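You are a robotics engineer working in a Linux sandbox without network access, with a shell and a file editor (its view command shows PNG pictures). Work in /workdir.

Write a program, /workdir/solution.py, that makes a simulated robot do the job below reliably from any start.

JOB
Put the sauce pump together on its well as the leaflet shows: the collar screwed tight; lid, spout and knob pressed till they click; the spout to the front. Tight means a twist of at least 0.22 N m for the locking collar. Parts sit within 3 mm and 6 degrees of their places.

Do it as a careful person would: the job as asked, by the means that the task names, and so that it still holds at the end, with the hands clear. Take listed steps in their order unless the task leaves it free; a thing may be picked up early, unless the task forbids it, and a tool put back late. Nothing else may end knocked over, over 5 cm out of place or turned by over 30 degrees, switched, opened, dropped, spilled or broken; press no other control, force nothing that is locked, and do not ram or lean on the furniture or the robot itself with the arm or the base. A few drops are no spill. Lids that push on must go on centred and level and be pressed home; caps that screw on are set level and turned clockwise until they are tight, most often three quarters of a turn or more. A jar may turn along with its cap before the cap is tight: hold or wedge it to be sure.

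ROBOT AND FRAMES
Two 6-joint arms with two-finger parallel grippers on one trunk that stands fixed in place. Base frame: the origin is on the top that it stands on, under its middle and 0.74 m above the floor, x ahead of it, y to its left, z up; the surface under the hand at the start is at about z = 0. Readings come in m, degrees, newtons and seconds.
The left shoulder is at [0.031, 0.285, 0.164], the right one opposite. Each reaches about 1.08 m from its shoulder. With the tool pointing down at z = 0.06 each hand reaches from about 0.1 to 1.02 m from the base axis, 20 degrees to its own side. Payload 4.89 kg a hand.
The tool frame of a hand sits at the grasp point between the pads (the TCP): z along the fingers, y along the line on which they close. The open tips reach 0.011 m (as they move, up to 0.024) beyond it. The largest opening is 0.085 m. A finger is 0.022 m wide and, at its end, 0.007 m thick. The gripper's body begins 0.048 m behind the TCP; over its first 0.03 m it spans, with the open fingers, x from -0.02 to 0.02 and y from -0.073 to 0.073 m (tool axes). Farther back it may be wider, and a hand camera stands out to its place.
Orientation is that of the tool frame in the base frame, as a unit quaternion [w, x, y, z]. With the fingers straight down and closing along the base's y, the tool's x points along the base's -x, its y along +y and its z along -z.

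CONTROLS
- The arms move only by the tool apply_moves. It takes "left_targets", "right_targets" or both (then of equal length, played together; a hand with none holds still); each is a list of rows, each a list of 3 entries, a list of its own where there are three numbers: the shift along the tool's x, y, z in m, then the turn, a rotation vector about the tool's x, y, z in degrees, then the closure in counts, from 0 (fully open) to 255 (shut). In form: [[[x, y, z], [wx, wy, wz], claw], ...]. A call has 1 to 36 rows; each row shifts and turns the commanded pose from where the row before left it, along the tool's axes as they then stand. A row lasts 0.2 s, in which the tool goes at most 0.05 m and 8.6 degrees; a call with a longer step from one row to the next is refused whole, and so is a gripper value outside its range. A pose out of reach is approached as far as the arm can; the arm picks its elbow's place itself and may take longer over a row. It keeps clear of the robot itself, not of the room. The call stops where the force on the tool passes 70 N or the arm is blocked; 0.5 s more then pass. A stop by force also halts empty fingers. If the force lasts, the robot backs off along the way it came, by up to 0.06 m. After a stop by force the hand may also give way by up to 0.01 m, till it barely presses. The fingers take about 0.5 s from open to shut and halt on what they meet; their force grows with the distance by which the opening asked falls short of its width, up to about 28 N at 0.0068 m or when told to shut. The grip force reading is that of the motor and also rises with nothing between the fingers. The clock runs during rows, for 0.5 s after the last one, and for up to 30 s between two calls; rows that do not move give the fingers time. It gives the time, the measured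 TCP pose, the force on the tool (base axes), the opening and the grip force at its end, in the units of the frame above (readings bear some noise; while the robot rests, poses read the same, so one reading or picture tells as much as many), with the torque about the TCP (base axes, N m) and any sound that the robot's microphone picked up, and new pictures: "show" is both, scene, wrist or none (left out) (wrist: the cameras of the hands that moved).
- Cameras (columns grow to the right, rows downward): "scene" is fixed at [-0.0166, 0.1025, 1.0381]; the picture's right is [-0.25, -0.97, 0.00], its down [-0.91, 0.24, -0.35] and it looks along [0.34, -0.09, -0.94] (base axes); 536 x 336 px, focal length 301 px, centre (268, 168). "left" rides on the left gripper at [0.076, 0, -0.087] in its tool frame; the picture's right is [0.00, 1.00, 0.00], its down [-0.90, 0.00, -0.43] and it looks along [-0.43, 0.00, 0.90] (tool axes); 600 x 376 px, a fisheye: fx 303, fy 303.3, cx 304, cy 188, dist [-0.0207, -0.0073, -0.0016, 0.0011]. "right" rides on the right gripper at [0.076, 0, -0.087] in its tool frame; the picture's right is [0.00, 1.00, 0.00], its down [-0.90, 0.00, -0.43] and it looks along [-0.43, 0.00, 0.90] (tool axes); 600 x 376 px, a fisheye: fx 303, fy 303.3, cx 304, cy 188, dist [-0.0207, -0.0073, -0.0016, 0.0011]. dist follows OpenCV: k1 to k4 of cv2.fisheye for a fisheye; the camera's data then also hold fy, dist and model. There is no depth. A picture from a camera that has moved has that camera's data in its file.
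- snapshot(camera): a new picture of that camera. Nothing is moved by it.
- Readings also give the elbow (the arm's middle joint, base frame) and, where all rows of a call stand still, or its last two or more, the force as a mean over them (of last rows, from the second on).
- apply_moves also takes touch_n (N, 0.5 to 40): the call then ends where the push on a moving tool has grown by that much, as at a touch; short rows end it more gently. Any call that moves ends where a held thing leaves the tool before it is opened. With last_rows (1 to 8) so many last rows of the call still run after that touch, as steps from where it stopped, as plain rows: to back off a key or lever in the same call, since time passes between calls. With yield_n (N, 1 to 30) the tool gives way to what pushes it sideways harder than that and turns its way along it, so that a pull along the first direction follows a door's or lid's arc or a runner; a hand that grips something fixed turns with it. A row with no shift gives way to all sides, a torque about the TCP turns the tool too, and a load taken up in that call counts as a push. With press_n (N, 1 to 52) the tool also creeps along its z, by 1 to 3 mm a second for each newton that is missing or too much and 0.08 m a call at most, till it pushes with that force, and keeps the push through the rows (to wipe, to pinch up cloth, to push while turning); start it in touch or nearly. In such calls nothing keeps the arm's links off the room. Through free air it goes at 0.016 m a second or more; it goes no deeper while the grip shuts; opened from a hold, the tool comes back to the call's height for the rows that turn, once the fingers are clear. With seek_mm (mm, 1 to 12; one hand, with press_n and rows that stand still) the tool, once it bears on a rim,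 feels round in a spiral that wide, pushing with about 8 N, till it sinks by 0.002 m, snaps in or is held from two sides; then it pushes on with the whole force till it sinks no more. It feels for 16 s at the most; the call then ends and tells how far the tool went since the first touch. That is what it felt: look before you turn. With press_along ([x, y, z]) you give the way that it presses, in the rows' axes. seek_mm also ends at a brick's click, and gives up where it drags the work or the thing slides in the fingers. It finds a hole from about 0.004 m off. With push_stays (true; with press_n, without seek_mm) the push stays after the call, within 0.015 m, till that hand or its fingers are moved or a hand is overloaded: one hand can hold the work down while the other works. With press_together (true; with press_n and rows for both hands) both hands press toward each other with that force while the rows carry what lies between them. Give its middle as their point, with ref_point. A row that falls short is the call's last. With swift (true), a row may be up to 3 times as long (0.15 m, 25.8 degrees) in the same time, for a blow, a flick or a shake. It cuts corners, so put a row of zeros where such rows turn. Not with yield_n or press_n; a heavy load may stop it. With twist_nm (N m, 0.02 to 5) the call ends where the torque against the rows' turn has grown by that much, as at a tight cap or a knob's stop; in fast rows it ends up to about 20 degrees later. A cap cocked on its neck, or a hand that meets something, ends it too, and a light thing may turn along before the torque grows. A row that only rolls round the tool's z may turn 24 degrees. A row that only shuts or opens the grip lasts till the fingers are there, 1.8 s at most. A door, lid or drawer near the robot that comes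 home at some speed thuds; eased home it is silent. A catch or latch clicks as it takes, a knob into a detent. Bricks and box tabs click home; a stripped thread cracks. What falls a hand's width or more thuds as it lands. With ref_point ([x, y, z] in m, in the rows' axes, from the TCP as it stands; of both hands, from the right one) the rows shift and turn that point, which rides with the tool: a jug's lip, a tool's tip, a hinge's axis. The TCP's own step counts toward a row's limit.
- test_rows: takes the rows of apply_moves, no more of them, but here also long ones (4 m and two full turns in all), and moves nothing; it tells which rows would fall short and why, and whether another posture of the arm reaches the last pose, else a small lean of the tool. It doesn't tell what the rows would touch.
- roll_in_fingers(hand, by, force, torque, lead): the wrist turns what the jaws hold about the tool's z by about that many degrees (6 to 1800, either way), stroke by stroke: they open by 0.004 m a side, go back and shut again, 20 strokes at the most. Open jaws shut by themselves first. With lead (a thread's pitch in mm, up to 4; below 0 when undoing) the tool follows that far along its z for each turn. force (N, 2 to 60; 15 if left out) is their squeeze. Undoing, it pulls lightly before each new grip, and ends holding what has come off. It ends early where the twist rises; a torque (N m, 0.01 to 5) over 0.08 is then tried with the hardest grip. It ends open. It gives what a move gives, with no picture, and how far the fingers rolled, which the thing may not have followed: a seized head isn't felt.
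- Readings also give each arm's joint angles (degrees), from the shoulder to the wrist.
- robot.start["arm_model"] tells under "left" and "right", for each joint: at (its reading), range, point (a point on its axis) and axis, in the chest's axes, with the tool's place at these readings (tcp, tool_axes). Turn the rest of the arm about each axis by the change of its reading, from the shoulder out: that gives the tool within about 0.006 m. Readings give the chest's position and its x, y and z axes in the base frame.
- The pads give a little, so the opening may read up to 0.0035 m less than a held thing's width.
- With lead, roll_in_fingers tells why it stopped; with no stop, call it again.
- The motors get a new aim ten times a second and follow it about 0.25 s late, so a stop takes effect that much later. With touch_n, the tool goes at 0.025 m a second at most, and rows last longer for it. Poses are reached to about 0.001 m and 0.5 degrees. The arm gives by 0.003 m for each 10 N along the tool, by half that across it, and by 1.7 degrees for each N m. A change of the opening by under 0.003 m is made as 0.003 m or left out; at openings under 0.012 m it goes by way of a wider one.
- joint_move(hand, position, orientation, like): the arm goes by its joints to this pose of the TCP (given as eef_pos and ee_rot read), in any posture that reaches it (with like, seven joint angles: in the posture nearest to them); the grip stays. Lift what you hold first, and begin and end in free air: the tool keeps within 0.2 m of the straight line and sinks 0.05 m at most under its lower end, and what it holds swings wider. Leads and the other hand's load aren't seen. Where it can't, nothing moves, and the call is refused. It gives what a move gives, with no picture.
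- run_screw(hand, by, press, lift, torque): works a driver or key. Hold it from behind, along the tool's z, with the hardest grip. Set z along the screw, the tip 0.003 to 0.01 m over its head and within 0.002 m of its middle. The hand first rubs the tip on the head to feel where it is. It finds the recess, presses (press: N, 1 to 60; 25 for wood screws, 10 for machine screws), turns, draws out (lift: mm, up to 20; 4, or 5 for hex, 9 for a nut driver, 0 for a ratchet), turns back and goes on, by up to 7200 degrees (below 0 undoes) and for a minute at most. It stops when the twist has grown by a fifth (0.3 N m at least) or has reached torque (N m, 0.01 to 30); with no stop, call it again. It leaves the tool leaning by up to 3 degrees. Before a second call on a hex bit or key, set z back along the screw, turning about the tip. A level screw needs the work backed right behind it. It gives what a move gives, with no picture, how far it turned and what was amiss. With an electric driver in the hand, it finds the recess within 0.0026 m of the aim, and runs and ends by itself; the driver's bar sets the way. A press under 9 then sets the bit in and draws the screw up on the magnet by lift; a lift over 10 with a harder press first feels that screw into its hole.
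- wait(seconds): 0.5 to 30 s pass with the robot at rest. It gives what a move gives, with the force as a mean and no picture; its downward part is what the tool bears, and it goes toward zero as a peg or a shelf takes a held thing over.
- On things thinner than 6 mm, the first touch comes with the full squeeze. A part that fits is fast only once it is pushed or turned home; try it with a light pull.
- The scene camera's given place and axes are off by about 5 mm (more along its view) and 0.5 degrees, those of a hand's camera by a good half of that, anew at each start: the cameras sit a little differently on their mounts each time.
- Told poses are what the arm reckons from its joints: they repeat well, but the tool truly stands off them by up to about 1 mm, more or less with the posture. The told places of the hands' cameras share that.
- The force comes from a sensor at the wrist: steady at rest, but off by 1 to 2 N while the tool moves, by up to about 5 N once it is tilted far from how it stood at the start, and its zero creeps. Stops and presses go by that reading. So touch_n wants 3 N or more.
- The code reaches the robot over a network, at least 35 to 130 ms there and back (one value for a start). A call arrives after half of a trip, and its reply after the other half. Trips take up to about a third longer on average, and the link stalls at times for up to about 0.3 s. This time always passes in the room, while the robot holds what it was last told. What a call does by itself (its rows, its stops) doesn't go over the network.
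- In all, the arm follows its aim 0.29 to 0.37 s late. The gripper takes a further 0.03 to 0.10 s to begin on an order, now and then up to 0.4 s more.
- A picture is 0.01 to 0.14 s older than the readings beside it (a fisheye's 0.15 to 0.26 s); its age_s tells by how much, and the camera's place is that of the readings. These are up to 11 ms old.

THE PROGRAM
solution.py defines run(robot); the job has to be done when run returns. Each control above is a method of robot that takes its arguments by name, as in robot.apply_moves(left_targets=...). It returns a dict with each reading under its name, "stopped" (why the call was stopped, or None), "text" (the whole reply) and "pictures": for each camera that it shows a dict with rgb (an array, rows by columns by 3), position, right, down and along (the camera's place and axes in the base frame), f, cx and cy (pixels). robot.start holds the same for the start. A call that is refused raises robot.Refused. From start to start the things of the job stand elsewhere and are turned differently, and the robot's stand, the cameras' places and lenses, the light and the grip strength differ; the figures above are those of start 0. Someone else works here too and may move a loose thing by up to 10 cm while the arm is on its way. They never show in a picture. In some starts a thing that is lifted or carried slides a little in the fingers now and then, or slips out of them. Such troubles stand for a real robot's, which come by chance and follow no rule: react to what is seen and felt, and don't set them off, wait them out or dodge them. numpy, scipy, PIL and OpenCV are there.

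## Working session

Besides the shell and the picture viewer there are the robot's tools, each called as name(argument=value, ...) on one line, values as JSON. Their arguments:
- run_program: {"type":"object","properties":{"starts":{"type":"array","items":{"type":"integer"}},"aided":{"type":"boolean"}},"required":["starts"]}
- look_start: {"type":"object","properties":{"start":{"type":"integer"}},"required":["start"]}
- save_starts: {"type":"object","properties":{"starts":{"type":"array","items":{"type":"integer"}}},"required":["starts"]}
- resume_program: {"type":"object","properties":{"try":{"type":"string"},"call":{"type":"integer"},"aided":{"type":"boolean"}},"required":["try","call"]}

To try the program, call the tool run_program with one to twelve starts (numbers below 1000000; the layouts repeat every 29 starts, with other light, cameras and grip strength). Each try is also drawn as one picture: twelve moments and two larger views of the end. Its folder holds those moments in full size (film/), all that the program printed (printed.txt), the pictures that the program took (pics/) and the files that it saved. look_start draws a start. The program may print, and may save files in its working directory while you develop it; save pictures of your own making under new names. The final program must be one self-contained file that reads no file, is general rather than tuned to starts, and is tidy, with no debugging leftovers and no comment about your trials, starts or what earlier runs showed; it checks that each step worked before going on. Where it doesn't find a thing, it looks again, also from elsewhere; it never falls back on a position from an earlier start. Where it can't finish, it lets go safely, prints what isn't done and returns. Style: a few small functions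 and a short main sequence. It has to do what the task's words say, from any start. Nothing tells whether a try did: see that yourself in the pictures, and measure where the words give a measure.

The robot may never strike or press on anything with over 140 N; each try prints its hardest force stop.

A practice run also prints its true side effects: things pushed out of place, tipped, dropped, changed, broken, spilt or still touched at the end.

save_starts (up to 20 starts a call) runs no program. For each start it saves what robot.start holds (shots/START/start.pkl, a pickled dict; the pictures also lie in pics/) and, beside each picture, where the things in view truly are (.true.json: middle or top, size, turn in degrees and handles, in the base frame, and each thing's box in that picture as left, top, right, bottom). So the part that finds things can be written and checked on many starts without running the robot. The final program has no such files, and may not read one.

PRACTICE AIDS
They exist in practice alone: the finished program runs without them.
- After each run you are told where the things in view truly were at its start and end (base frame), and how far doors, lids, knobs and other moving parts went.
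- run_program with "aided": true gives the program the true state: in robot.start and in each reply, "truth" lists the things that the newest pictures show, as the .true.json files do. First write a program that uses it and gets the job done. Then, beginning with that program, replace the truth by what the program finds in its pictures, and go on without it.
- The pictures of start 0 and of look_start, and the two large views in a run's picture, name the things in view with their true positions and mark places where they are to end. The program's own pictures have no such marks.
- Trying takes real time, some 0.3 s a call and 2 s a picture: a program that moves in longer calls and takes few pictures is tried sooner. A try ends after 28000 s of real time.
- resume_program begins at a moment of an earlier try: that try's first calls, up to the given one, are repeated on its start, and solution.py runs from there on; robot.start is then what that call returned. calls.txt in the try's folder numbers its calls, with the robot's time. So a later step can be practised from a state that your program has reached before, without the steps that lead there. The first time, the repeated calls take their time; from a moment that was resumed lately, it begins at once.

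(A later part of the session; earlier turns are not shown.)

```bash
cd /workdir; cat src/75_plan.py src/80_handle.py
```

```text
# ---------------------------------------------------------------- choosing grips

PAD_HALF = 0.011


def grips(name):
    """Hand poses in a part's frame that pinch it across its axis, the hand leaning by up to a right angle."""
    frames = [shift(offset - 0.009 * np.sin(lean), 0, floor + PAD_HALF * abs(np.sin(lean))) @ turn(Y, np.degrees(lean))
              for lean in np.radians(range(-90, 91, 15)) for floor in STEPS[name].floors for offset in (0, -0.005, 0.005)]
    return (YAWS[:, None] @ np.array(frames) @ DOWN @ shift(z=-tip_reach(KINDS[name].width))).reshape(-1, 4, 4)


def bite(kind, place, tools):
    """How far in from the pads' edges they would touch the part."""
    solid = kind.shape[0]
    axis = np.linspace(-Z, Z, 25) * (solid.half[2] - 0.002) * (solid.kind != "ball")
    local = (mapped(place @ solid.frame, axis) - tools[:, None, :3, 3]) @ tools[:, :3, :3]
    return np.minimum(PAD_HALF - np.abs(local[..., 0]), tip_reach(kind.width) - local[..., 2]).max(-1)


def room_for(arm, ways, opening, ignore=(), load=None):
    """The least clearance of the hand, or of its load, over several arrays of poses, for each index."""
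    spheres = hand_spheres(opening) if load is None else load
    return np.min([arm.clearance(joints_for(arm.side, tools), spheres, ignore) for tools in ways], 0)


def grip_room(arm, name, place, tools, spare):
    """How far the hand, open by spare more than the part's width, could be off at these poses and still grip it."""
    kind = KINDS[name]
    room = bite(kind, place, tools) - 0.002
    for opening in (kind.width + spare, kind.width + 0.005):
        good = room > -0.02
        room[good] = np.minimum(room[good], room_for(arm, [tools[good]], opening))
    return room


def wriggle(arm, name, place, tool, spare):
    """Search round a hand pose that is short of room for one that has more."""
    rng, kind = np.random.default_rng(0), KINDS[name]
    pivot, room = shift(z=tip_reach(kind.width) - 0.004), -1
    for scale in 0.7 ** np.arange(8):
        steps = rng.normal(size=(150, 6)) * (0.003, 0.002, 0.002, 0.08, 0.12, 0.12) * scale
        tools = np.array([tool] + [tool @ pivot @ nudge(step) @ inverse(pivot) for step in steps])
        askew = np.abs(tools[:, :3, 1] @ place[:3, 2]) * (kind.shape[0].kind != "ball")
        rooms = grip_room(arm, name, place, tools, spare) - 0.05 * np.maximum(askew - 0.1, 0)
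        tool, room = tools[rooms.argmax()], rooms.max()
    return room, tool


def grip_options(bench, name):
    """Arms, hand poses and spare openings for gripping a part, the best first."""
    kind, place = KINDS[name], bench.places[name]
    tools = place @ grips(name)
    tools = tools[(tools[:, 2, 2] < 0.01) & (bite(kind, place, tools) > 0.003)]
    leans = np.arccos(-(tools[:, :3, 2] @ np.c_[Z, place[:3, 2]]).clip(-1, 1))
    merits = 300 * np.minimum(bite(kind, place, tools), 0.008) - (leans + leans ** 2) @ (0.7, 0.4)
    for spare in (0.016, 0.008):
        options, rooms = [], [grip_room(arm, name, place, tools, spare) for arm in bench.arms]
        for arm, room in zip(bench.arms, rooms):
            good = room > 0.0003
            ease = room_for(arm, [tools[good], shift(z=0.11) @ tools[good]], kind.width + spare, (name, "table"))
            grades = (merits[good] + 150 * np.minimum(ease, 0.012) + 500 * np.minimum(room[good], 0.0018)
                      - 0.2 * effort(arm, joints_for(arm.side, tools[good])))
            options += [(grade, arm, tool) for grade, tool in zip(grades[ease > 0], tools[good][ease > 0])]
        yield from ((arm, tool, spare) for _, arm, tool in sorted(options, key=lambda option: -option[0]))
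    options = [(*wriggle(arm, name, place, tools[index], spare), arm)
               for arm, room in zip(bench.arms, rooms) for index in np.argsort(-room)[:4]]
    yield from ((arm, tool, spare) for room, tool, arm in sorted(options, key=lambda option: -option[0]) if room > -0.001)


def put_options(arm, name, held, targets):
    """The hand poses, the best first, that bring a held part to one of the targets with room above and behind."""
    tools = targets @ inverse(held)
    ways = [shift(z=height) @ tools for height in (0.006, 0.05, 0.11)] + [tools @ shift(z=-back) for back in (0.04, 0.08)]
    opening = KINDS[name].width + 0.012
    good = room_for(arm, ways, opening, (name,)) > 0.002
    good[good] = room_for(arm, [way[good] for way in ways[:2]], opening, ("table", "well", *STEPS), KINDS[name].wrapped(held, 0.006)) > 0.002
    ease = room_for(arm, [way[good] for way in ways[1:3]], opening, (name,))
    costs = effort(arm, joints_for(arm.side, tools[good])) - 100 * np.minimum(ease, 0.015)
    return tools[good][np.argsort(costs)]


def plan_grip(bench, name, targets, height):
    """The arm, hand pose and spare opening with which a part can be taken from height above and brought to a target."""
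    can_put, blocked = {}, 0
    for arm, tool, spare in grip_options(bench, name):
        held = inverse(tool) @ bench.places[name]
        key = (arm.side, *np.round(held[:3, 2], 1), *np.round(held[:3, 3] * 100))
        if key not in can_put:
            can_put[key] = len(put_options(arm, name, held, targets)) > 0
        if can_put[key] and blocked < 12:
            if arm.way_to(shift(z=height) @ tool, [tool]) is not None:
                return arm, tool, spare
            blocked += 1
    return None


def free_places(bench, name):
    """Poses in which a part may be set down on the table, well away from all else."""
    cells = TABLE_CELLS[(np.abs(TABLE_CELLS - (0.3, 0, 0)) < (0.17, 0.58, 1)).all(-1)]
    things = MAST + [part for other, parts in bench.obstacles.items() if other not in (name, "table") for part in parts]
    gaps = np.min([distance_to(part, cells) for part in things] + [distance_to(foot, cells) - 0.08 for foot in FEET.values()], 0)
    spots = []
    for _ in range(4):
        if gaps.max() > KINDS[name].size / 2 + 0.02:
            spots.append(shift(*cells[gaps.argmax(), :2]))
            gaps[length(cells - cells[gaps.argmax()]) < 0.12] = 0
    return (np.reshape(spots, (-1, 1, 4, 4)) @ YAWS[::2]).reshape(-1, 4, 4)


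# ---------------------------------------------------------------- taking things up and putting them down

def holds(arm):
    """Whether the fingers' opening shows that the part they took is still between them."""
    return arm.part is not None and abs(arm.opening - KINDS[arm.part].width) < 0.005


def check_grip(arm):
    if not holds(arm):
        raise Trouble(f"the {arm.part} is not in the {arm.side} hand")


def take(bench, name, targets):
    """Grip and lift a part so that it can be brought to one of the targets. Returns the arm, or None if neither can."""
    views = [] if name in bench.fitted else locate(bench, name)
    kind, place = KINDS[name], bench.places[name]
    height = 0.11 if name in bench.fitted or inside_well(kind.centre(place), bench.places) else 0.055
    plan = plan_grip(bench, name, targets, height)
    if plan is None:
        return None
    arm, tool, spare = plan
    if not arm.travel(shift(z=height) @ tool, [tool]):
        raise Trouble(f"there is no way to the {name}")
    if views and not still_there(bench, name, bench.view(arm), views):
        bench.lose(name, place[:3, 3])
        raise Trouble(f"the {name} has moved")
    arm.open_to(kind.width + spare)
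    arm.glide(shift(z=height) @ tool)
    arm.glide(tool, 0.005, touch_n=6)
    if arm.tool[2, 3] - tool[2, 3] > 0.004:
        raise Trouble(f"the hand met something on its way to the {name}")
    arm.open_to(0)
    arm.part, arm.held = name, inverse(tool) @ place
    bench.forget(name)
    check_grip(arm)
    arm.rise(height, 0.01)
    check_grip(arm)
    return arm


def still_there(bench, name, view, earlier):
    """Whether a new view shows a part where the earlier ones did."""
    kind, place = KINDS[name], bench.places[name]
    screens = [(WELL_WALLS, bench.places["well"])]
    if len(Edges(kind.shape, place, view, screens).points) < 15:
        return True
    now, before = (fit(kind.shape, place, views, (0.001, 0.001, 0.001, 0.01, 0.01, 0.01), None, screens, rounds=1)[1]
                   for views in ([view], earlier))
    return now > 0.5 * before


def measure_held(bench, arm, doubt):
    """See with both cameras how the part sits in the fingers. Unless in doubt, only a plain sign counts as its having swung."""
    kind, place = KINDS[arm.part], arm.tool @ arm.held
    views = [bench.view(arm)] + look_at(bench, [arm.other], place[:3, 3] - 0.005 * Z, 0.15 + kind.size / 2, (62,))
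    pads = arm.tool @ shift(z=tip_reach(kind.width) - 0.008)
    screens = [(KINDS[name].shape, bench.places[name]) for name in bench.fitted]
    slid = [shift(z=-by) @ place for by in (0, 0.004, 0.008)]
    swung = slid[:2] + [pads @ turn(Y, by) @ inverse(pads) @ place for by in (10, -10, 22, -22)]
    seen, sharpness = best_fit(kind.shape, slid, views, (0.001, 0.0007, 0.0012, 0.006, 0.008, 0.006), pads, screens)
    other, sharper = best_fit(kind.shape, swung, views, (0.003, 0.001, 0.003, 0.015, 0.07, 0.03), pads, screens)
    check_grip(arm)
    arm.held = inverse(arm.tool) @ (other if sharper > sharpness * (1.07 if doubt else 1.28) else seen)
    return views


def bring(arm, targets, height):
    """Carry the held part to so high above the best of the targets. Returns the hand's pose at that target."""
    for tool in put_options(arm, arm.part, arm.held, targets)[:6]:
        if arm.travel(shift(z=height) @ tool, [tool, tool @ shift(z=-0.08)]):
            check_grip(arm)
            return tool
    raise Trouble(f"there is no way to bring the {arm.part} to its place")


def hover(bench, arm, targets, height, doubt=False):
    """Hold the part exactly so high above one of the targets. Returns the hand's pose at that target, and the last views.
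    The ball and the spring have no clear outline, but room to spare: they are taken to sit as they were gripped."""
    tool, views = bring(arm, targets, height), []
    for _ in range(0 if arm.part in ("ball", "spring") else 3):
        before, views = tool, measure_held(bench, arm, doubt)
        tool = bring(arm, targets, height)
        if length(tool[:3, 3] - before[:3, 3]) < 0.008 and length(rotation_between(before, tool)) < 8:
            break
    arm.glide(shift(z=height) @ tool)
    return tool, views


def lower(arm, tool):
    """Bring the hand straight down to tool, feeling for the way in if the part lands on a rim. True if it got there."""
    for feel in (False, True, False):
        arm.rise(tool[2, 3] - arm.tool[2, 3] - 0.001, 0.004, touch_n=6)
        if arm.tool[2, 3] - tool[2, 3] < 0.0025:
            return True
        if feel:
            arm.rows(arm.still(4), press_n=8, seek_mm=4, press_along=(-arm.tool[2, :3]).tolist())
    return False


def let_go(bench, arm):
    """Open the fingers, note where the part was left, and back the hand off."""
    name, place = arm.part, arm.tool @ arm.held
    arm.open_to(KINDS[name].width + 0.012)
    arm.part = None
    bench.note(name, place)
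    arm.glide(arm.tool @ shift(z=-0.08))
    arm.open_to(WIDEST)


def set_down(bench, arm):
    """Stand the held part on a free place of the table or, failing that, lay it there."""
    for rest in KINDS[arm.part].rests:
        targets = free_places(bench, arm.part) @ rest
        if len(put_options(arm, arm.part, arm.held, targets)):
            lower(arm, hover(bench, arm, targets, 0.04)[0])
            return let_go(bench, arm)
    raise Trouble(f"there is no place to put the {arm.part} down")


def drag_inward(bench, name):
    """Roll or drag a part from the well's wall toward its middle with the shut finger tips, swinging the hand in the well's mouth."""
    kind, place = KINDS[name], bench.places[name]
    top = np.r_[kind.centre(place)[:2], kind.top(place)]
    mouth = on_well(bench, top[2] + 0.085)[:3, 3]
    inward = unit((mouth - top) * (1, 1, 0))
    ways = [shift(*tip) @ turn(np.cross(Z, inward), np.degrees(np.arctan((mouth - tip) @ inward / 0.085)))
            @ YAWS @ DOWN @ shift(z=-tip_reach(0)) for tip in top + np.outer((-0.002, 0.013, 0.028), inward)]
    options = [(room, arm, index) for arm in bench.arms for index, room in enumerate(room_for(arm, ways, 0, (name,))) if room > 0]
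    for _, arm, index in sorted(options, key=lambda option: -option[0])[:6]:
        first, last = ways[0][index], ways[-1][index]
        if arm.travel(shift(z=0.11) @ first, [first, last]):
            arm.open_to(0)
            arm.glide(shift(z=0.008) @ first, 0.005, touch_n=6)
            arm.rise(-0.012, 0.001, touch_n=3)
            arm.follow(line(arm.tool, last, 0.001), press_n=4)
            arm.rise(0.01, 0.002)
            arm.rise(0.11)
            return arm.open_to(WIDEST)


def move_aside(bench, name):
    """Move a part to a free place of the table, if can be upright."""
    for rest in KINDS[name].rests[:2]:
        arm = take(bench, name, free_places(bench, name) @ rest)
        if arm:
            return set_down(bench, arm)
    if inside_well(KINDS[name].centre(bench.places[name]), bench.places):
        drag_inward(bench, name)
    raise Trouble(f"neither hand can take the {name}")


def free_hands(bench):
    """After trouble: put down what a hand still holds, if need be right where it is, and get the open hands up from the things."""
    for arm in bench.arms:
        if holds(arm):
            arm.rise(max(0.25 - arm.tool[2, 3], 0.04), touch_n=15)
            with contextlib.suppress(Trouble):
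                set_down(bench, arm)
        if holds(arm):
            arm.rise(-arm.tool[2, 3], touch_n=5)
        if arm.part:
            bench.lose(arm.part, arm.tool[:3, 3])
            arm.part = None
            arm.open_to(arm.opening + 0.01)
        if arm.claw:
            arm.rise(max(0.15 - arm.tool[2, 3], 0.05))
            arm.open_to(WIDEST)


def persist(bench, step, *arguments, tries=5):
    """Do a step, and after trouble do it again."""
    for attempt in range(tries):
        try:
            free_hands(bench)
            return step(bench, *arguments)
        except Trouble:
            if attempt == tries - 1:
                raise
```

```bash
cd /workdir; cat src/85_job.py src/70_look.py
```

```text
# ---------------------------------------------------------------- the job

TIGHT, PITCH, STROKE = 0.42, 0.003, 160


def stack_top(bench):
    return max(KINDS[name].top(bench.places[name]) for name in ["well", *bench.fitted])


def press(arm, limit):
    """Push down in small steps until a click has been heard and the push is firm again, or the push reaches limit."""
    free = arm.read("force")[2]
    for _ in range(10):
        arm.rise(-0.0015)
        if arm.read("force")[2] - free > (10 if arm.clicked else limit):
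            break


def reach_over(bench, tools, height, then=()):
    """Bring one of the arms to height above one of the hand poses, which must have room. Returns the arm and that pose."""
    options = [(effort(arm, joints_for(arm.side, tool)), arm, tool) for arm in bench.arms
               for tool in tools[room_for(arm, [tools, shift(z=height) @ tools], 0.05, bench.fitted) > 0.008]]
    for _, arm, tool in sorted(options, key=lambda option: option[0])[:10]:
        if arm.travel(shift(z=height) @ tool, [tool, *then]):
            arm.glide(shift(z=height) @ tool)
            return arm, tool
    raise Trouble("neither hand can get over the pump")


def press_with_tips(bench):
    """Press all that is on the well home, with the finger tips on its top."""
    opening = 0.006 if "plunger" in bench.fitted else 0.032
    arm, _ = reach_over(bench, on_well(bench, stack_top(bench)) @ YAWS @ DOWN @ shift(z=-tip_reach(opening)), 0.03)
    arm.open_to(opening)
    arm.rise(-0.04, 0.003, touch_n=4)
    arm.clicked = arm.popped = arm.other.popped = False
    press(arm, 35)
    arm.rise(0.06)
    arm.open_to(WIDEST)


def inspect(bench, name):
    """Look at a part on the pump. Returns its pose as seen, and how sharply it showed."""
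    kind, place = KINDS[name], bench.places[name]
    views = look_at(bench, bench.arms, on_well(bench, kind.top(place))[:3, 3], 0.15 + kind.size / 2, (55, 55))
    screens = [(KINDS[other].shape, bench.places[other]) for other in ["well", *bench.fitted] if other != name]
    guesses = [shift(z=height) @ place for height in (0, 0.005, 0.011, -0.006)]
    guesses += [place @ turn(Z, yaw) for yaw in (8, -8, 16, -16, 24, -24) if name == "spout"]
    return best_fit(kind.shape, guesses, views, (0.002, 0.002, 0.003, 0.03, 0.03, 0.06), pose(position=kind.centre(place)), screens)


def check_seat(bench, name, height):
    """Make sure by looking that a part sits upright on the well's axis at that height."""
    place, sharpness = inspect(bench, name)
    seat = on_well(bench, height)
    off = place[:3, 3] - seat[:3, 3]
    if sharpness < 0.2:
        bench.lose(name, seat[:3, 3])
        raise Trouble(f"the {name} is not on the pump")
    if length(off[:2]) > 0.006 or not -0.006 < off[2] < 0.003 or tilt_of(place) > 7:
        bench.note(name, place)
        raise Trouble(f"the {name} does not sit in its place")
    bench.note(name, seat @ turn(Z, yaw_of(inverse(seat) @ place)))


def check_ball(bench):
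    """Make sure that the ball glints at the bottom of the barrel, where there was a black hole."""
    patch = mapped(on_well(bench, 0.053), grid((-0.0024, -0.0024), (0.0025, 0.0025), 0.0004).reshape(-1, 3))
    for view in look_at(bench, bench.arms, on_well(bench, 0.1)[:3, 3], 0.2, (0,)):
        sees_bottom = unit(view.camera[:3, 3] - patch[0])[2] > 0.995
        if sees_bottom and sample(view.picture["rgb"], view.project(patch)).mean(-1).std() < 10:
            bench.lose("ball", patch[0])
            raise Trouble("the ball is not in the barrel")


def check_spring(bench, arm):
    """Make sure that the spring is in the barrel: it has to bear the plunger that the arm holds."""
    if not arm.rise(-0.02, 0.001, touch_n=4)["stopped"]:
        arm.rise(0.08)
        bench.lose("spring", arm.tool[:3, 3])
        raise Trouble("the spring is not in the barrel")


def spout_swing(bench):
    """By how many degrees the spout points counterclockwise of the front, which is the side of the well that faces the robot."""
    return yaw_of(inverse(bench.places["well"] @ turn(Z, 180)) @ bench.places["spout"]) if "spout" in bench.fitted else 0


def true_up(bench):
    """The plunger has play: pinch the pump's top from two sides to stand it on the axis, and turn the spout to the front."""
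    width = KINDS["knob" if "knob" in bench.fitted else "plunger"].width
    tools = on_well(bench, stack_top(bench) - 0.013) @ YAWS @ DOWN @ shift(z=-tip_reach(width))
    arm, tool = reach_over(bench, tools, 0.04, then=tools[::3])
    swing = spout_swing(bench)
    arm.open_to(width + 0.018)
    arm.roll_to(-swing / 2)
    arm.glide(pose(arm.tool[:3, :3], tool[:3, 3] + 0.04 * Z))
    arm.glide(pose(arm.tool[:3, :3], tool[:3, 3]), 0.005, touch_n=6)
    for first in (True, False):
        arm.open_to(0)
        if abs(arm.opening - width) > 0.005:
            raise Trouble("the top of the pump is not between the fingers")
        if first and abs(swing) > 2:
            arm.roll_to(arm.roll + swing)
            bench.note("spout", bench.places["spout"] @ turn(Z, -swing))
        arm.open_to(width + 0.018)
        if first:
            arm.roll_to(arm.roll - np.copysign(90, swing))
            arm.glide(pose(arm.tool[:3, :3], tool[:3, 3]))
    arm.rise(0.05)
    arm.open_to(WIDEST)


def stem_offset(bench, views):
    """The spout's weight tips the plunger a little: how far its stem stands off the well's axis."""
    place, stem = bench.places["spout"], 0.043 * Z[None]
    screens = [(KINDS[arm.part].shape, arm.tool @ arm.held) for arm in bench.arms if arm.part]
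    guesses = [shift(x, y) @ place for x, y in ((0, 0), (0.003, 0), (-0.003, 0), (0, 0.003), (0, -0.003))]
    seen = best_fit(KINDS["spout"].shape[:2], guesses, views, (0.001, 0.001, 0.001, 0.025, 0.025, 0.001),
                    on_well(bench, 0.135), screens)[0]
    return (mapped(seen, stem) - mapped(place, stem))[0, :2]


def insert(bench, arm, targets):
    """Bring the held part down into its place."""
    height = stack_top(bench) + 0.014 - STEPS[arm.part].brought
    for doubt in (False, True):
        tool, views = hover(bench, arm, targets, height, doubt)
        off = stem_offset(bench, views) if arm.part == "knob" else np.zeros(2)
        if off.any():
            arm.glide(shift(*off, height) @ tool)
        arm.clicked = False
        if lower(arm, tool):
            if off.any():
                arm.glide(shift(*-off) @ arm.tool)
            return check_grip(arm)
        arm.rise(tool[2, 3] + height - arm.tool[2, 3])
    raise Trouble(f"the {arm.part} does not go in")


def fit_part(bench, name):
    """Take a part, put it in its place on the well, and check that it sits."""
    step = STEPS[name]
    if name == "plunger" and "spring" not in bench.fitted:
        fit_part(bench, "spring")
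    if name in ("collar", "ring", "spout") and name not in bench.fitted:
        true_up(bench)
    targets = on_well(bench, step.brought) @ (YAWS[::6] if name == "lid" else YAWS)
    arm = take(bench, name, targets)
    if arm is None:
        move_aside(bench, name)
        raise Trouble(f"the {name} had to be gripped anew")
    insert(bench, arm, targets)
    if name == "plunger":
        check_spring(bench, arm)
    if step.clicks:
        press(arm, 24)
        check_grip(arm)
    let_go(bench, arm)
    seat = step.brought if name == "collar" else step.seat
    bench.note(name, shift(z=seat - bench.places[name][2, 3]) @ bench.places[name])
    bench.fitted.append(name)
    if step.clicks and not arm.clicked:
        press_with_tips(bench)
    if name == "ball":
        check_ball(bench)
    elif name != "spring":
        check_seat(bench, name, seat)


def turn_collar(arm, height):
    """Grip the collar from that height, follow its thread for one stroke or until it is tight, and let go. Returns the last twist."""
    width = KINDS["collar"].width
    arm.rise(height - arm.tool[2, 3])
    arm.open_to(width + 0.003)
    slack = arm.read("torque")[2]
    arm.open_to(0)
    if abs(arm.opening - width) > 0.005:
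        raise Trouble("the collar is not between the fingers")
    if arm.roll_to(STROKE / 2, PITCH, twist_nm=0.3)["stopped"]:
        for _ in range(8):
            arm.roll_to(arm.roll + 2)
            if arm.read("torque")[2] - slack > TIGHT:
                break
    twist = arm.read("torque")[2] - slack
    arm.open_to(width + 0.012)
    arm.roll_to(-STROKE / 2, PITCH)
    return twist


def screw_collar(bench):
    """Screw the collar down. The fingers only just reach it past the plunger's rod, so each stroke ends with the palm at the rod."""
    tools = on_well(bench, stack_top(bench) - 0.048) @ YAWS @ DOWN
    arm, tool = reach_over(bench, tools, 0.07, then=tools[::3])
    arm.open_to(KINDS["collar"].width + 0.012)
    arm.roll_to(-STROKE / 2)
    arm.glide(pose(arm.tool[:3, :3], tool[:3, 3] + 0.01 * Z), 0.005, touch_n=6)
    arm.rise(-0.015, 0.001, touch_n=3)
    if abs(arm.tool[2, 3] - tool[2, 3]) > 0.0045:
        raise Trouble("the hand does not come down on the plunger")
    height = arm.tool[2, 3] + PITCH * STROKE / 360
    tight = any(turn_collar(arm, height) > TIGHT for _ in range(14))
    arm.rise(0.075)
    arm.open_to(WIDEST)
    if not tight:
        raise Trouble("the collar does not get tight")
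    bench.note("collar", on_well(bench, STEPS["collar"].seat))
    check_seat(bench, "collar", STEPS["collar"].seat)


def aim_spout(bench):
    """Leave the pump upright with its spout to the front, both arms keeping out of the spout's way."""
    for _ in range(3):
        bench.obstacles["spout"] = [solid.obstacle(bench.places["spout"] @ turn(Z, -swing))
                                    for swing in np.linspace(0, spout_swing(bench), 6) for solid in KINDS["spout"].shape]
        for arm in bench.arms:
            arm.make_room()
        true_up(bench)
        check_seat(bench, "spout", STEPS["spout"].seat)
        if abs(spout_swing(bench)) < 3:
            return
    raise Trouble("the spout does not point to the front")


def empty_well(bench):
    for name in STEPS:
        if name in bench.places and inside_well(KINDS[name].centre(bench.places[name]), bench.places):
            persist(bench, move_aside, name)


def run(robot):
    bench = Bench(robot)
    try:
        survey(bench, robot)
        empty_well(bench)
        for name in STEPS:
            persist(bench, fit_part, name)
            if name == "collar":
                persist(bench, screw_collar, tries=2)
            if any(arm.popped for arm in bench.arms):
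                persist(bench, press_with_tips, tries=2)
        persist(bench, aim_spout, tries=2)
        print("The pump is put together.")
    except (Trouble, robot.Refused) as trouble:
        with contextlib.suppress(Trouble, robot.Refused):
            free_hands(bench)
        print(f"Not done: {trouble}. Still to fit: {', '.join(name for name in STEPS if name not in bench.fitted) or 'nothing'}.")


# ---------------------------------------------------------------- looking round

TABLE_CELLS = grid((0, -0.72), (0.55, 0.73), 0.04).reshape(-1, 3) + 0.01 * Z


class Bench:
    """The two arms, and what is known of the things before them."""

    def __init__(self, robot):
        reading = dict(robot.start)
        self.obstacles, self.places, self.table = {"table": [block(shift(z=-1), 3, 3, 1)]}, {}, None
        self.arms = left, right = [Arm(robot, side, reading, self.obstacles) for side in SIDES]
        left.other, right.other = right, left
        self.need, self.fitted = np.ones(len(TABLE_CELLS)), []

    def note(self, name, place):
        shape = KINDS[name].shape
        solids = WELL_WALLS + shape[1:] if name == "well" else shape + BOARD_PEGS * (name in BOARDS)
        self.places[name], self.obstacles[name] = place, [solid.obstacle(place) for solid in solids]

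    def forget(self, name):
        self.places.pop(name, None)
        self.obstacles.pop(name, None)
        self.fitted = [other for other in self.fitted if other != name]

    def lose(self, name, point):
        """A part is missing, most likely near this point: all of the table needs looking at again."""
        self.forget(name)
        self.need = 0.1 + np.exp(-(length((TABLE_CELLS - point)[:, :2]) / 0.17) ** 2)

    def view(self, arm, picture=None):
        self.need *= 1 - 0.65 * sight(arm, arm.joints, TABLE_CELLS)
        return View(arm, picture or arm.call("snapshot", camera=arm.side)["pictures"][arm.side])


def on_well(bench, height):
    return bench.places["well"] @ shift(z=height)


def framing(arm, joints, points):
    """For rows of joint angles, how well (0 to 1) each of the points lies in the camera's picture."""
    cameras = posture(arm.side, joints)[0] @ CAMERA
    away = points - cameras[:, None, :3, 3]
    local = away @ cameras[:, :3, :3]
    across, down = np.moveaxis(unit(local[..., :2]), -1, 0) * np.degrees(np.arccos(unit(local)[..., 2]))
    good = (np.abs(across) < 49) & (down > -33) & (down < np.where(np.abs(across) < 12, 25, 6))
    return good * (unit(away)[..., 2] < -0.4) * np.clip((0.75 - length(away)) / 0.3, 0, 1)


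def sight(arm, joints, points):
    """Like framing for one row, but 0 for points that the arms, the mast or the well hide."""
    tools, links = posture(arm.side, joints)
    eye, framed = (tools[0] @ CAMERA)[:3, 3], framing(arm, joints, points)[0]
    good, (others, radii) = framed > 0, arm.other.spheres(arm.other.joints, load=False)
    radii = 1.1 * np.r_[LINK_RADII[:OUTER_SPHERES], radii].clip(0, 0.072)
    good[good] = ~shaded(eye, points[good], np.vstack([links[0, :OUTER_SPHERES], others[0]]), radii)
    rays = points[good, None] + unit(eye - points[good])[:, None] * np.arange(0.02, 0.25, 0.012)[:, None]
    good[good] = np.min([distance_to(part, rays).min(-1) for part in MAST[:3] + arm.obstacles.get("well", [])], 0) > 0.004
    return good * framed


def lookouts(arm, need, keep_swing):
    """Joint angles of free, high poses from which the camera looks down on what is in need of a picture."""
    rng = np.random.default_rng()
    places, yaws, leans = (rng.uniform(low, high, (5000 if keep_swing else 600, np.size(low)))
                           for low, high in (((0.08, -0.7, 0.22), (0.6, 0.7, 0.38)), (-180, 180), (170, 200)))
    tools = np.tile(np.eye(4), (len(places), 1, 1))
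    tools[:, :3] = np.dstack([Rotation.from_euler("ZY", np.c_[yaws, leans], degrees=True).as_matrix(), places])
    joints = joints_for(arm.side, tools)
    joints = joints[np.abs(joints[:, 0] - arm.joints[0]) < (8 if keep_swing else 360)]
    joints[:, 0] = arm.joints[0] if keep_swing else joints[:, 0]
    joints = joints[np.minimum(arm.clearance(joints), arm.gap_to_other(joints, arm.other.joints)) > 0.012]
    return joints[np.argsort(-framing(arm, joints, TABLE_CELLS) @ need)[:50]]


def look_round(bench, arms, count, interest=1.0, keep_swing=False):
    """Take up to count pictures, each of as much as can be of the table's parts that are in need of one."""
    views = []
    for _ in range(count):
        need = bench.need * interest
        options = [(sight(arm, joints, TABLE_CELLS) @ need * (1 - effort(arm, joints) / 6), arm, joints)
                   for arm in arms for joints in lookouts(arm, need, keep_swing)]
        for _, arm, joints in sorted(options, key=lambda option: -option[0]):
            path = arm.route(arm.joints, joints, arm.other.joints)
            if path is not None and not (keep_swing and np.ptp(path[:, 0]) > 2):
                arm.run_path(path)
                views.append(bench.view(arm))
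                break
    return views


def effort(arm, joints):
    """How far the arm has to go to reach these joint angles; about 1 for a move across the table."""
    return np.abs((joints - arm.joints) / (100, 150, 150, 300, 300, 300)).sum(-1)


def look_at(bench, arms, point, distance, slants):
    """Take pictures of a point from nearby, one for each slant and each from another side, as far as can be."""
    views, around = [], point + 0.015 * np.array([0 * X, X, Y, -X, -Y])
    for slant in slants:
        taken, options = [unit(view.camera[:2, 3] - point[:2]) for view in views], []
        for arm, farther, steeper in itertools.product(arms, (0, 0.04, 0.09, 0.16), (0, 12, -12, 24)):
            tools = (shift(*point) @ YAWS @ DOWN @ turn(Y, steeper - slant) @ shift(z=-distance - farther)
                     @ turn(Y, 16) @ shift(*-CAMERA[:3, 3]))
            joints = joints_for(arm.side, tools)
            crowded = ~(arm.gap_to_other(joints, arm.other.joints) > 0.01)
            sameness = np.max([-YAWS[:, :2, 0] @ way for way in taken] + [np.zeros(len(YAWS))], 0)
            costs = effort(arm, joints) + 25 * farther + abs(steeper) / 15 + 4 * sameness + crowded
            free = (arm.clearance(joints) > 0.008) & ~(crowded & bool(arm.other.part))
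            options += [(cost, arm, tool, there) for cost, tool, there in zip(costs[free], tools[free], joints[free])]
        options = [(cost - 8 * (sight(arm, there, around) > 0) @ (0.6, 0.1, 0.1, 0.1, 0.1), arm, tool)
                   for cost, arm, tool, there in sorted(options, key=lambda option: option[0])[:200]]
        for _, arm, tool in sorted(options, key=lambda option: option[0])[:6]:
            if arm.travel(tool):
                views.append(bench.view(arm))
                break
    return views


def measure_table(bench, views):
    """Note how far the table has been seen to reach, and keep the arms from the walls behind it and to its left."""
    cells = grid((-0.2, -1.1), (0.9, 1.1), 0.015).reshape(-1, 3)
    beige = cells[evidence([(view, view.free) for view in views], "beige", cells) > 0.6]
    bench.table = np.percentile(beige[:, :2], (0.5, 99.5), axis=0)
    back, side = np.maximum(bench.table[1] + (0.01, 0.08), (0.67, 0.62))
    bench.obstacles["walls"] = [block(shift(back + 0.5), 0.5, 2, 2), block(shift(y=side + 0.5), 2, 0.5, 2)]


def find_all(bench, views):
    """Find each thing anew, leaving out what those before it explain. Returns how surely each was found."""
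    measure_table(bench, views)
    found, scores = {}, {}
    for name in KINDS:
        place, scores[name] = search(name, views, bench.table, found, bench.table)
        if scores[name] > LIKELY:
            found[name] = place
            bench.note(name, place)
    return scores


def calibrate_arms(bench):
    """Learn from pictures of the well how each camera sits on its hand, and how far the two arms disagree."""
    views, wells = [], []
    for arm in bench.arms:
        own = look_at(bench, [arm], bench.places["well"][:3, 3] + WELL_RIM * Z, 0.2, (12, 40, 20, 40))
        if len(own) < 2:
            raise Trouble(f"the {arm.side} arm cannot look at the well")
        wells.append(calibrate(KINDS["well"].shape, bench.places["well"], own))
        views += own
    middle = np.mean(wells, 0)[:3, 3] * (1, 1, 0)
    for arm, well in zip(bench.arms, wells):
        arm.offset = shift(*middle - well[:3, 3])
    return views, shift(*middle) @ turn(Z, yaw_of(np.mean(wells, 0)))


def survey(bench, robot):
    """Find everything. The shoulders sweep low over the table, so they stay still until it has been seen round them."""
    views = [bench.view(arm, robot.start["pictures"][arm.side]) for arm in bench.arms]
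    bench.obstacles["leaflet"] = [block(shift(0.7, 0, 0.13), 0.25, 0.65, 0.14)]
    measure_table(bench, views)
    for arm in bench.arms:
        near = length((TABLE_CELLS - SHOULDER * MIRROR[arm.side][:3])[:, :2]) < 0.27
        views += look_round(bench, [arm], 2, np.where(near, 1, 0.05), keep_swing=True)
    for _ in range(4):
        if find_all(bench, views)["well"] > SURE:
            break
        views += look_round(bench, bench.arms, 3)
    else:
        raise Trouble("the well was not found")
    close_views, well = calibrate_arms(bench)
    views += close_views + look_round(bench, bench.arms, 4)
    scores = find_all(bench, views)
    bench.note("well", well)
    for name in STEPS:
        if scores[name] < SURE:
            with contextlib.suppress(Trouble):
                locate(bench, name)


def locate(bench, name):
    """Find exactly where a part is from nearby, looking further afield if it is not where it was last known."""
    kind, views = KINDS[name], []
    for attempt in range(6):
        if name in bench.places:
            centre = kind.centre(bench.places[name])
            close = look_at(bench, bench.arms, centre, 0.16 + kind.size / 3, (12, 12) if inside_well(centre, bench.places) else (15, 40))
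            if not close:
                raise Trouble(f"neither hand can get near the {name}")
            reach = 0.02 + kind.size / 2
            place, score = search(name, close, bench.table, bench.places, (centre - reach, centre + reach), may_lean=True)
            if score > SURE:
                bench.note(name, place)
                return close
            bench.forget(name)
            if attempt == 0:
                bench.lose(name, centre)
            views += close
        views = views[-8:] + look_round(bench, bench.arms, 1 + min(attempt, 3))
        place, score = search(name, views, bench.table, bench.places, bench.table, may_lean=attempt > 1)
        if score > LIKELY:
            bench.note(name, place)
    raise Trouble(f"the {name} was not found")
```

```bash
cd /workdir; cat src/60_parts.py src/65_find.py src/40_view.py
```

```text
# ---------------------------------------------------------------- the things of the job (origin: middle of the foot)

class Kind:
    """What a thing looks like. leans: how it may rest besides upright; span: the range of its headings (0 if round);
    cover: how much of its outline it fills."""

    def __init__(self, colour, shape, leans=(), span=0, cover=1.0):
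        self.mirrors, self.colour = colour == "metal", "grey" if colour == "metal" else colour
        self.shape, self.span, self.cover = shape, span, cover
        self.points = np.vstack([solid.hull() for solid in shape])
        self.middle = (self.points.min(0) + self.points.max(0)) / 2
        self.size = np.ptp(self.points, axis=0).max()
        self.lengthwise = np.eye(3)[np.ptp(self.points, axis=0).argmax()] * self.size / 20
        self.width = 2 * shape[0].half[0]
        self.spheres = np.vstack([solid.spheres() for solid in shape])
        self.rests = [np.eye(4)] + [shift(z=-mapped(lean, self.points)[:, 2].min()) @ lean for lean in leans]

    def centre(self, place):
        return mapped(place, self.middle[None])[0]

    def top(self, place):
        return mapped(place, self.points)[:, 2].max()

    def wrapped(self, place, grow=0.0):
        """Spheres (x, y, z, radius) that wrap it at place."""
        return np.c_[mapped(place, self.spheres[:, :3]), self.spheres[:, 3] + grow]


KINDS = {
    "leaflet": Kind("grey", [box((0.002, 0.42), 0, 0.299, frame=shift(-0.0958, 0, 0.0046) @ turn(Y, 30)),
                             box((0.193, 0.42), 0, 0.004)], span=90),
    "well": Kind("metal", [box(0.13, 0.008, 0.098, 0.1105), box(0.13, 0, 0.008), box((0.023, 0.174), 0, 0.002)], span=90),
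    "board": Kind("blue", [box((0.245, 0.07), 0, 0.008)], span=180),
    "other board": Kind("blue", [box((0.245, 0.07), 0, 0.008)], span=180),
    "lid": Kind("metal", [tube(0.044, 0.011, 0.033, 0.034), box(0.13, 0.0085, 0.011), box(0.108, 0, 0.0085)], span=90),
    "knob": Kind("red", [tube(0.038, 0.012, 0.0218), tube(0.024, 0, 0.012), ball(0.037, 0.018, 0.0256)],
                 [turn(Y, 96), turn(Y, 62), turn(Y, 180)]),
    "ring": Kind("yellow", [tube(0.0255, 0, 0.015, 0.014)], [turn(Y, 90)]),
    "collar": Kind("dark", [tube(0.0515, 0, 0.025, 0.0145)]),
    "barrel": Kind("metal", [tube(0.0415, 0.085, 0.095, 0.027), tube(0.0315, 0, 0.085)], [turn(Y, 86.6)]),
    "spout": Kind("metal", [tube(0.028, 0, 0.034), tube(0.009, 0.034, 0.043), pipe(0.0085, (0.012, 0.024), (0.084, 0.0265)),
                            pipe(0.0085, (0.084, 0.0265), (0.096, 0.0075))], [turn(Y, 6) @ turn(X, a) for a in (90, -90)], 360),
    "plunger": Kind("metal", [tube(0.0135, 0.011, 0.105), tube(0.0245, 0, 0.011)], [turn(Y, 93.3)]),
    "spring": Kind("grey", [tube(0.022, 0, 0.05, 0.018)], [turn(Y, 90)], cover=0.7),
    "ball": Kind("metal", [ball(0.016, 0, 0.016)]),
}
BOARDS = ("board", "other board")
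WELL_INSIDE, WELL_RIM, STEP_UP = 0.055, 0.098, 0.008
WELL_WALLS = [box((0.01, 0.13), 0, WELL_RIM, frame=turn(Z, yaw) @ shift(0.06)) for yaw in range(0, 360, 90)]
BOARD_PEGS = [tube(size, 0, 0.022, frame=shift(x * way)) for size, x in ((0.04, 0.09), (0.018, 0.03)) for way in (1, -1)]

# For each part in the leaflet's order: how low on it the fingers may grip, the height of its foot over the table
# when the hand has brought it down, and the height at which it ends.
Step = collections.namedtuple("Step", "floors brought seat clicks")
STEPS = {
    "lid": Step((0.013,), 0.0934, 0.092, True),
    "barrel": Step((0.083,), 0.0425, 0.0405, False),
    "ball": Step((0.002,), 0.1375, 0.042, False),
    "spring": Step((0.032,), 0.1075, 0.048, False),
    "plunger": Step((0.085,), 0.0985, 0.0985, False),
    "collar": Step((0.0125,), 0.124, 0.115, False),
    "ring": Step((0.002, 0.007), 0.14, 0.14, False),
    "spout": Step((-0.004, 0.012), 0.1935, 0.188, True),
    "knob": Step((0.008, 0.013), 0.2235, 0.222, True),
}


# ---------------------------------------------------------------- finding things

LIKELY, SURE = 0.25, 0.33


def grid(low, high, cell):
    """Points (rows, columns, 3) that cover a rectangle of the plane z = 0."""
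    return np.dstack(np.meshgrid(*(np.arange(a, b, cell) for a, b in zip(low[:2], high[:2])), [0.0]))


def template(kind, rest):
    """Points on the top of a resting thing, the first well in from its edges, and as many round it."""
    corners, cell, margin = mapped(rest, kind.points), max(0.001, kind.size / 80), max(0.008, kind.size / 9)
    points = grid(corners.min(0) - margin, corners.max(0) + margin, cell)
    rays = unit(points.reshape(-1, 3) - 20 * Z)
    depth, normals, in_bore = cast(kind.shape, rest, 20 * Z, rays)
    top = (np.isfinite(depth) & ~in_bore & (normals[:, 2] > 0.45)).reshape(points.shape[:2])
    apart, nearest = distance_transform_edt(~top, cell, return_indices=True)
    points[..., 2] = 20 + (depth * rays[:, 2]).reshape(top.shape)[tuple(nearest)]
    rng, heights = np.random.default_rng(0), points[top][:, 2]
    anchor = points[top][(distance_transform_edt(top, cell)[top] - np.abs(heights - np.percentile(heights, 25))).argmax()]
    return np.vstack([anchor, rng.choice(points[top], 59)]), rng.choice(points[(apart > 0.35 * margin) & (apart < margin)], 60)


def evidence(scenes, colour, points):
    """How surely (0 to 1) the scenes (views with their usable pixels) show that colour at the points."""
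    seen, total = np.zeros(len(points)), 0.25
    for view, usable in scenes:
        amounts, weights = view.show(colour, points, usable)
        seen, total = seen + amounts * weights, total + weights
    return seen / total


def template_match(scenes, colour, points, places, cell):
    """For each of the places, how much more of the colour is seen on a template than round it."""
    cells = np.round(mapped(places, np.vstack(points)) / cell).astype(int)
    _, first, back = np.unique(cells @ (1, 2 ** 14, 2 ** 28), return_index=True, return_inverse=True)
    return evidence(scenes, colour, cells.reshape(-1, 3)[first] * cell)[back].reshape(len(places), 2, -1).mean(-1) @ (1, -0.7)


def silhouette_match(scenes, kind, place):
    """How well (up to 1) the thing's colour fills its outline in the views, and ends there. Upright metal mirrors the table."""
    rng, margin, sums = np.random.default_rng(0), max(0.008, kind.size / 12), np.array([[0.05, 0.25], [0.1, 0.25]])
    cloud = np.vstack([mapped(place @ solid.frame, rng.uniform(-1, 1, (500, 3)) * (solid.half + grow))
                       for solid in kind.shape for grow in (0, margin)])
    for view, usable in scenes:
        amounts, weights = view.show(kind.colour, cloud, usable)
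        if weights.any():
            eye = view.camera[:3, 3]
            rays = unit(cloud - eye)
            depth, normals, in_bore = cast(kind.shape, place, eye, rays, 0.0005)
            mirrors_table = kind.mirrors & (rays[:, 2] - 2 * dot(rays, normals) * normals[:, 2] < 0.15)
            inside = np.isfinite(depth) & ~in_bore & ~mirrors_table
            around = np.isinf(cast(kind.shape, place, eye, rays, -0.25 * margin)[0])
            for total, region in zip(sums, (inside, around)):
                total += np.array([amounts @ (weights * region), weights @ region]) / max(region.sum(), 30)
    return np.clip(sums[:, 0] / sums[:, 1] @ (1, -1) / kind.cover, 0, 1)


def paint(image, view, points, value, rim=5):
    """Fill the part of the image that the points span, and clear a rim of so many pixels."""
    local = mapped(inverse(view.camera), points)
    ahead = unit(local)[:, 2] > 0.08
    if ahead.sum() > 2:
        corners = points[ahead][cv2.convexHull(np.float32(local[ahead, :2] / local[ahead, 2:]), returnPoints=False)[:, 0]]
        outline = [view.project(np.linspace(corners, np.roll(corners, -1, 0), 6, axis=1).reshape(-1, 3)).astype(np.int32)]
        cv2.polylines(cv2.fillPoly(image, outline, value), outline, True, 0, rim)
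    return image


def usable_pixels(view, table, others, in_well, snug):
    """Where a view shows the table's top (or the inside of the well) and none of the other things, with a margin unless snug."""
    if in_well:
        mouth = box(2 * WELL_INSIDE - 0.004, WELL_RIM, WELL_RIM).hull()
        usable = paint(0 * view.free, view, mapped(others["well"], mouth), 1) & view.free
    else:
        eye, rays = view.camera[:3, 3], view.rays @ view.camera[:3, :3].T
        ground = eye[:2] - eye[2] * rays[..., :2] / np.minimum(rays[..., 2:], -1e-3)
        usable = cv2.resize(((ground > table[0]) & (ground < table[1])).all(-1).astype(np.uint8), view.free.shape[::-1]) & view.free
    for name, place in others.items():
        if not in_well or (name != "well" and inside_well(KINDS[name].centre(place), others)):
            for solid in KINDS[name].shape:
                paint(usable, view, mapped(place, solid.hull(0 if snug else 0.002)), 0, 1 if snug else 5)
    return usable


def inside_well(points, places):
    if "well" not in places:
        return np.zeros(np.shape(points)[:-1], bool)
    return distance_to(block(places["well"], WELL_INSIDE, WELL_INSIDE, WELL_RIM - 0.01), points) < 0


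def height_under(points, places):
    """The height of the table, board or well's floor under each of the points."""
    raised = inside_well(points * (1, 1, 0), places)
    for name in set(BOARDS) & set(places):
        raised |= distance_to(KINDS[name].shape[0].obstacle(places[name]), points * (1, 1, 0)) < 0.001
    return STEP_UP * raised


def proposals(kind, scenes, ground, cell):
    """The poses of a thing over some points of the ground that its colour suggests."""
    found = []
    for rest in kind.rests:
        inside, around = template(kind, rest)
        merit = evidence(scenes, kind.colour, ground + inside[0, 2] * Z)
        seeds = ground[np.sort(np.argsort(-merit)[:min(1000, (merit > 0.15).sum())])]
        span = kind.span or (1 if tilt_of(rest) % 180 < 1 else 360)
        turns = [turn(Z, yaw) @ shift(*-inside[0, :2]) for yaw in np.arange(-span / 2, span / 2, np.clip(0.9 / kind.size, 7.5, 30))]
        if len(seeds):
            trials = (np.array([shift(*seed) for seed in seeds])[:, None] @ turns).reshape(-1, 4, 4)
            match = np.concatenate([template_match(scenes, kind.colour, (inside, around), trials[first:first + 6000], cell / 2)
                                    for first in range(0, len(trials), 6000)])
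            for _ in range(3):
                best = trials[match.argmax()]
                found.append((match.max(), best @ rest))
                match[length(mapped(trials, inside[:8]) - mapped(best, inside[:8])).mean(-1) < max(0.008, kind.size / 6)] = 0
    least = max([0.1] + [0.4 * match for match, _ in found])
    return [place for match, place in found if match > least]


def nearest_views(scenes, kind, place, count=4):
    """The views that show most of a thing."""
    shown = [view.show(kind.colour, mapped(place, kind.points), usable)[1].mean() for view, usable in scenes]
    return [scenes[index][0] for index in np.argsort(shown)[::-1][:count] if shown[index] > 0.2 * max(shown)]


def search(name, views, table, places, area, may_lean=False):
    """The pose of a thing within area that the views bear out best, and how well (0 to 1), given the other things.
    If there is none to be sure of, the thing may stand snug against another."""
    kind, best = KINDS[name], (None, 0.0)
    cell = max(0.003, kind.size / 22)
    ground = grid(*area, cell).reshape(-1, 3)
    if name not in ("well", "leaflet", *BOARDS):
        ground[:, 2] = height_under(ground, places)
    others = {other: place for other, place in places.items() if other != name and (name in BOARDS or other not in BOARDS)}
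    screens = [(WELL_WALLS, others["well"])] if "well" in others else []
    for in_well, snug in ((False, False), (True, False), (False, True)):
        zone = ground[inside_well(ground, others) == in_well]
        if not len(zone) or (in_well and kind.size > 2 * WELL_INSIDE) or (snug and best[1] > SURE):
            continue
        scenes = [(view, usable_pixels(view, table, others, in_well, snug)) for view in views]
        for guess in proposals(kind, scenes, zone, cell):
            off, upright = max(0.004, kind.size / 30), 1 if tilt_of(guess) < 1 or name == "spout" else 0.93
            spreads = [((off, off, 0.001, 0.003, 0.003, 0.07), 1), ((off, off, 0.004, 0.2, 0.2, 0.1), 0.92)]
            for spread, odds in spreads[:1 + may_lean]:
                given = nearest_views(scenes, kind, guess), spread, pose(position=kind.centre(guess)), screens
                place, sharpness = fit(kind.shape, guess, *given)
                if kind.size > 0.2:
                    place, sharpness = best_fit(kind.shape, [place @ shift(*by * kind.lengthwise) for by in (0, -1, 1, -2, 2)], *given)
                score = upright * odds * (0.8 if snug else 1) * np.sqrt(sharpness * silhouette_match(scenes, kind, place))
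                best = max(best, (place, score), key=lambda result: result[1])
    return best


# ---------------------------------------------------------------- pictures

CAMERA = shift(0.076, 0, -0.087) @ turn(Y, -25.5) @ turn(Z, 90)
FAR = 4


class View:
    """A picture of a hand camera: its slopes, what colour each pixel has, and where the robot does not block it."""

    def __init__(self, arm, picture):
        self.arm, self.picture = arm, picture
        axes = Rotation.from_matrix(np.column_stack([picture[name] for name in ("right", "down", "along")]))
        self.told = pose(axes.as_matrix(), picture["position"])
        self.rays = lens_rays(picture)
        self.depth = self.unblocked()
        self.free = (self.depth == FAR).astype(np.uint8)
        light, warm, cool = tones(picture["rgb"], self.free > 0)
        self.colours = colour_maps(light, warm, cool)
        blend = np.dstack([np.exp(0.6 * light), np.clip(warm, -0.5, 0.5), 1.5 * np.clip(cool, -0.4, 0.5)]).astype(np.float32)
        self.slopes = [cv2.Scharr(blend, -1, *order, scale=1 / 32) for order in ((1, 0), (0, 1))]

    def unblocked(self):
        """How far each pixel sees before it may meet the arms or the mast; 0 in the black corners of the picture."""
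        arm, fingers = self.arm, hand_spheres(self.arm.opening)[:-4]
        own, others = posture(arm.side, arm.joints)[1][0, :OUTER_SPHERES], arm.other.spheres(arm.other.joints, load=False)
        mast = np.vstack([np.linspace((0, 0, 0.02), (-0.156, 0, 0.8), 25), np.linspace((-0.11, 0, 0.12), (0.04, 0, 0.12), 6)])
        feet = [(0, 0, 0), SHOULDER * (1, 1, 0), SHOULDER * (1, -1, 0)]
        centres = np.vstack([own, others[0][0], mast, mapped(arm.tool, fingers[:, :3]), feet]) - self.camera[:3, 3]
        radii = np.r_[LINK_RADII[:OUTER_SPHERES], others[1], 0.06, 0.05, [0.035] * 29, fingers[:, 3] + 0.0015].clip(0, 0.072)
        radii = np.r_[radii, 0.062, 0.08, 0.08]
        depth = np.full(self.picture["rgb"].shape[:2], FAR, np.float32)
        angles = np.linspace(0, 2 * np.pi, 16, endpoint=False)[:, None]
        for centre, radius in sorted(zip(centres, radii), key=lambda sphere: sphere[1] - length(sphere[0])):
            if length(centre) > radius and centre @ self.camera[:3, 2] > 0:
                across = unit(np.cross(centre, (0.6, 0.1, 0.8)))
                rim = np.cos(angles) * across + np.sin(angles) * np.cross(unit(centre), across)
                rim = centre + rim * radius / np.sqrt(1 - radius ** 2 / (centre @ centre))
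                cv2.fillPoly(depth, [self.project(self.camera[:3, 3] + rim).astype(np.int32)], length(centre) - radius)
        depth *= cv2.resize((self.rays[..., 2] > 0.5).astype(np.uint8), depth.shape[::-1])
        return cv2.erode(depth, np.ones((5, 5)), borderValue=0, borderType=cv2.BORDER_CONSTANT)

    @property
    def camera(self):
        return self.arm.offset @ self.told @ self.arm.mount

    def project(self, points):
        """Where points lie in the picture (column, row)."""
        lens, local = self.picture, mapped(inverse(self.camera), points)
        radius = np.maximum(length(local[..., :2]), 1e-9)
        angle = np.arctan2(radius, local[..., 2])
        bent = angle * np.polyval([*lens["dist"][::-1], 1], np.minimum(angle, 1.5) ** 2)
        return local[..., :2] * (bent / radius)[..., None] * (lens["f"], lens["fy"]) + (lens["cx"], lens["cy"])

    def show(self, colour, points, usable):
        """How much (0 to 1) of the colour is seen at the points, and the weight that this view of them deserves."""
        columns, rows = np.clip(self.project(points) + 0.5, 0, np.subtract(usable.shape[::-1], 1)).astype(int).T
        away = points - self.camera[:3, 3]
        return self.colours[colour][rows, columns] / 255, usable[rows, columns] * np.minimum(0.1 / dot(away, away), 2)


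def lens_rays(lens):
    """The unit ray of every second pixel of a fisheye, in the camera's frame."""
    rows, columns = np.indices(lens["rgb"].shape[:2])[:, ::2, ::2] + 0.5
    flat = np.dstack([(columns - lens["cx"]) / lens["f"], (rows - lens["cy"]) / lens["fy"]])
    angles = np.linspace(0, 1.5, 500)
    angle = np.interp(length(flat), angles * np.polyval([*lens["dist"][::-1], 1], angles ** 2), angles)
    return np.dstack([unit(flat) * np.sin(angle)[..., None], np.cos(angle)]).astype(np.float32)


def tones(rgb, free):
    """Lightness, redness and blueness of each pixel, measured from those of the table's beige."""
    logs = np.log(cv2.GaussianBlur(rgb.astype(np.float32), (0, 0), 0.6) + 12)
    light, warm, cool = logs.mean(-1), logs[..., 0] - logs[..., 1], logs[..., 2] - logs[..., :2].mean(-1)
    table = free & (light > 4) & (cool > -0.45) & (np.abs(warm - 0.06) < 0.15)
    table = table & (np.abs(cool - np.percentile(cool[table], 8) - 0.02) < 0.04) if table.any() else light > 0
    return [part - np.median(part[table]) for part in (light, warm, cool)]


def colour_maps(light, warm, cool):
    """How surely (0 to 255) each pixel has each colour. Inside the dark well only what glints counts as grey."""
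    def ramp(values, zero, one):
        return np.clip((values - zero) / (one - zero), 0, 1)

    def background(values, span):
        return (cv2.medianBlur((255 * ramp(values, -span, span)).astype(np.uint8), 41) / 127.5 - 1) * span

    blue, red, backdrop = ramp(cool, 0.35, 0.55), ramp(warm, 0.3, 0.6), background(light, 3)
    grey = ramp(cool, 0.03, 0.09) * (1 - cv2.dilate(blue, np.ones((3, 3)))) * (1 - red)
    dull = ramp(backdrop, -0.3, -0.5) * ramp(background(cool, 0.5), 0.04, 0.1) * ramp(light - backdrop, 0.3, 0.12)
    maps = {"blue": blue, "red": red, "yellow": ramp(cool, -0.15, -0.4) * (1 - red), "grey": grey * (1 - dull),
            "dark": grey * ramp(light, -0.1, -0.4), "beige": ramp(np.abs(cool), 0.06, 0.04) * ramp(np.abs(warm), 0.08, 0.05)}
    return {name: (255 * part).astype(np.uint8) for name, part in maps.items()}


def shaded(eye, points, centres, radii):
    """Which points the spheres hide from the eye."""
    rays, centres = points - eye, centres - eye
    reach = length(rays)[:, None]
    along = (rays / reach) @ centres.T
    return ((dot(centres, centres) - along ** 2 < radii ** 2) & (along > 0.03) & (along < reach)).any(-1)
```

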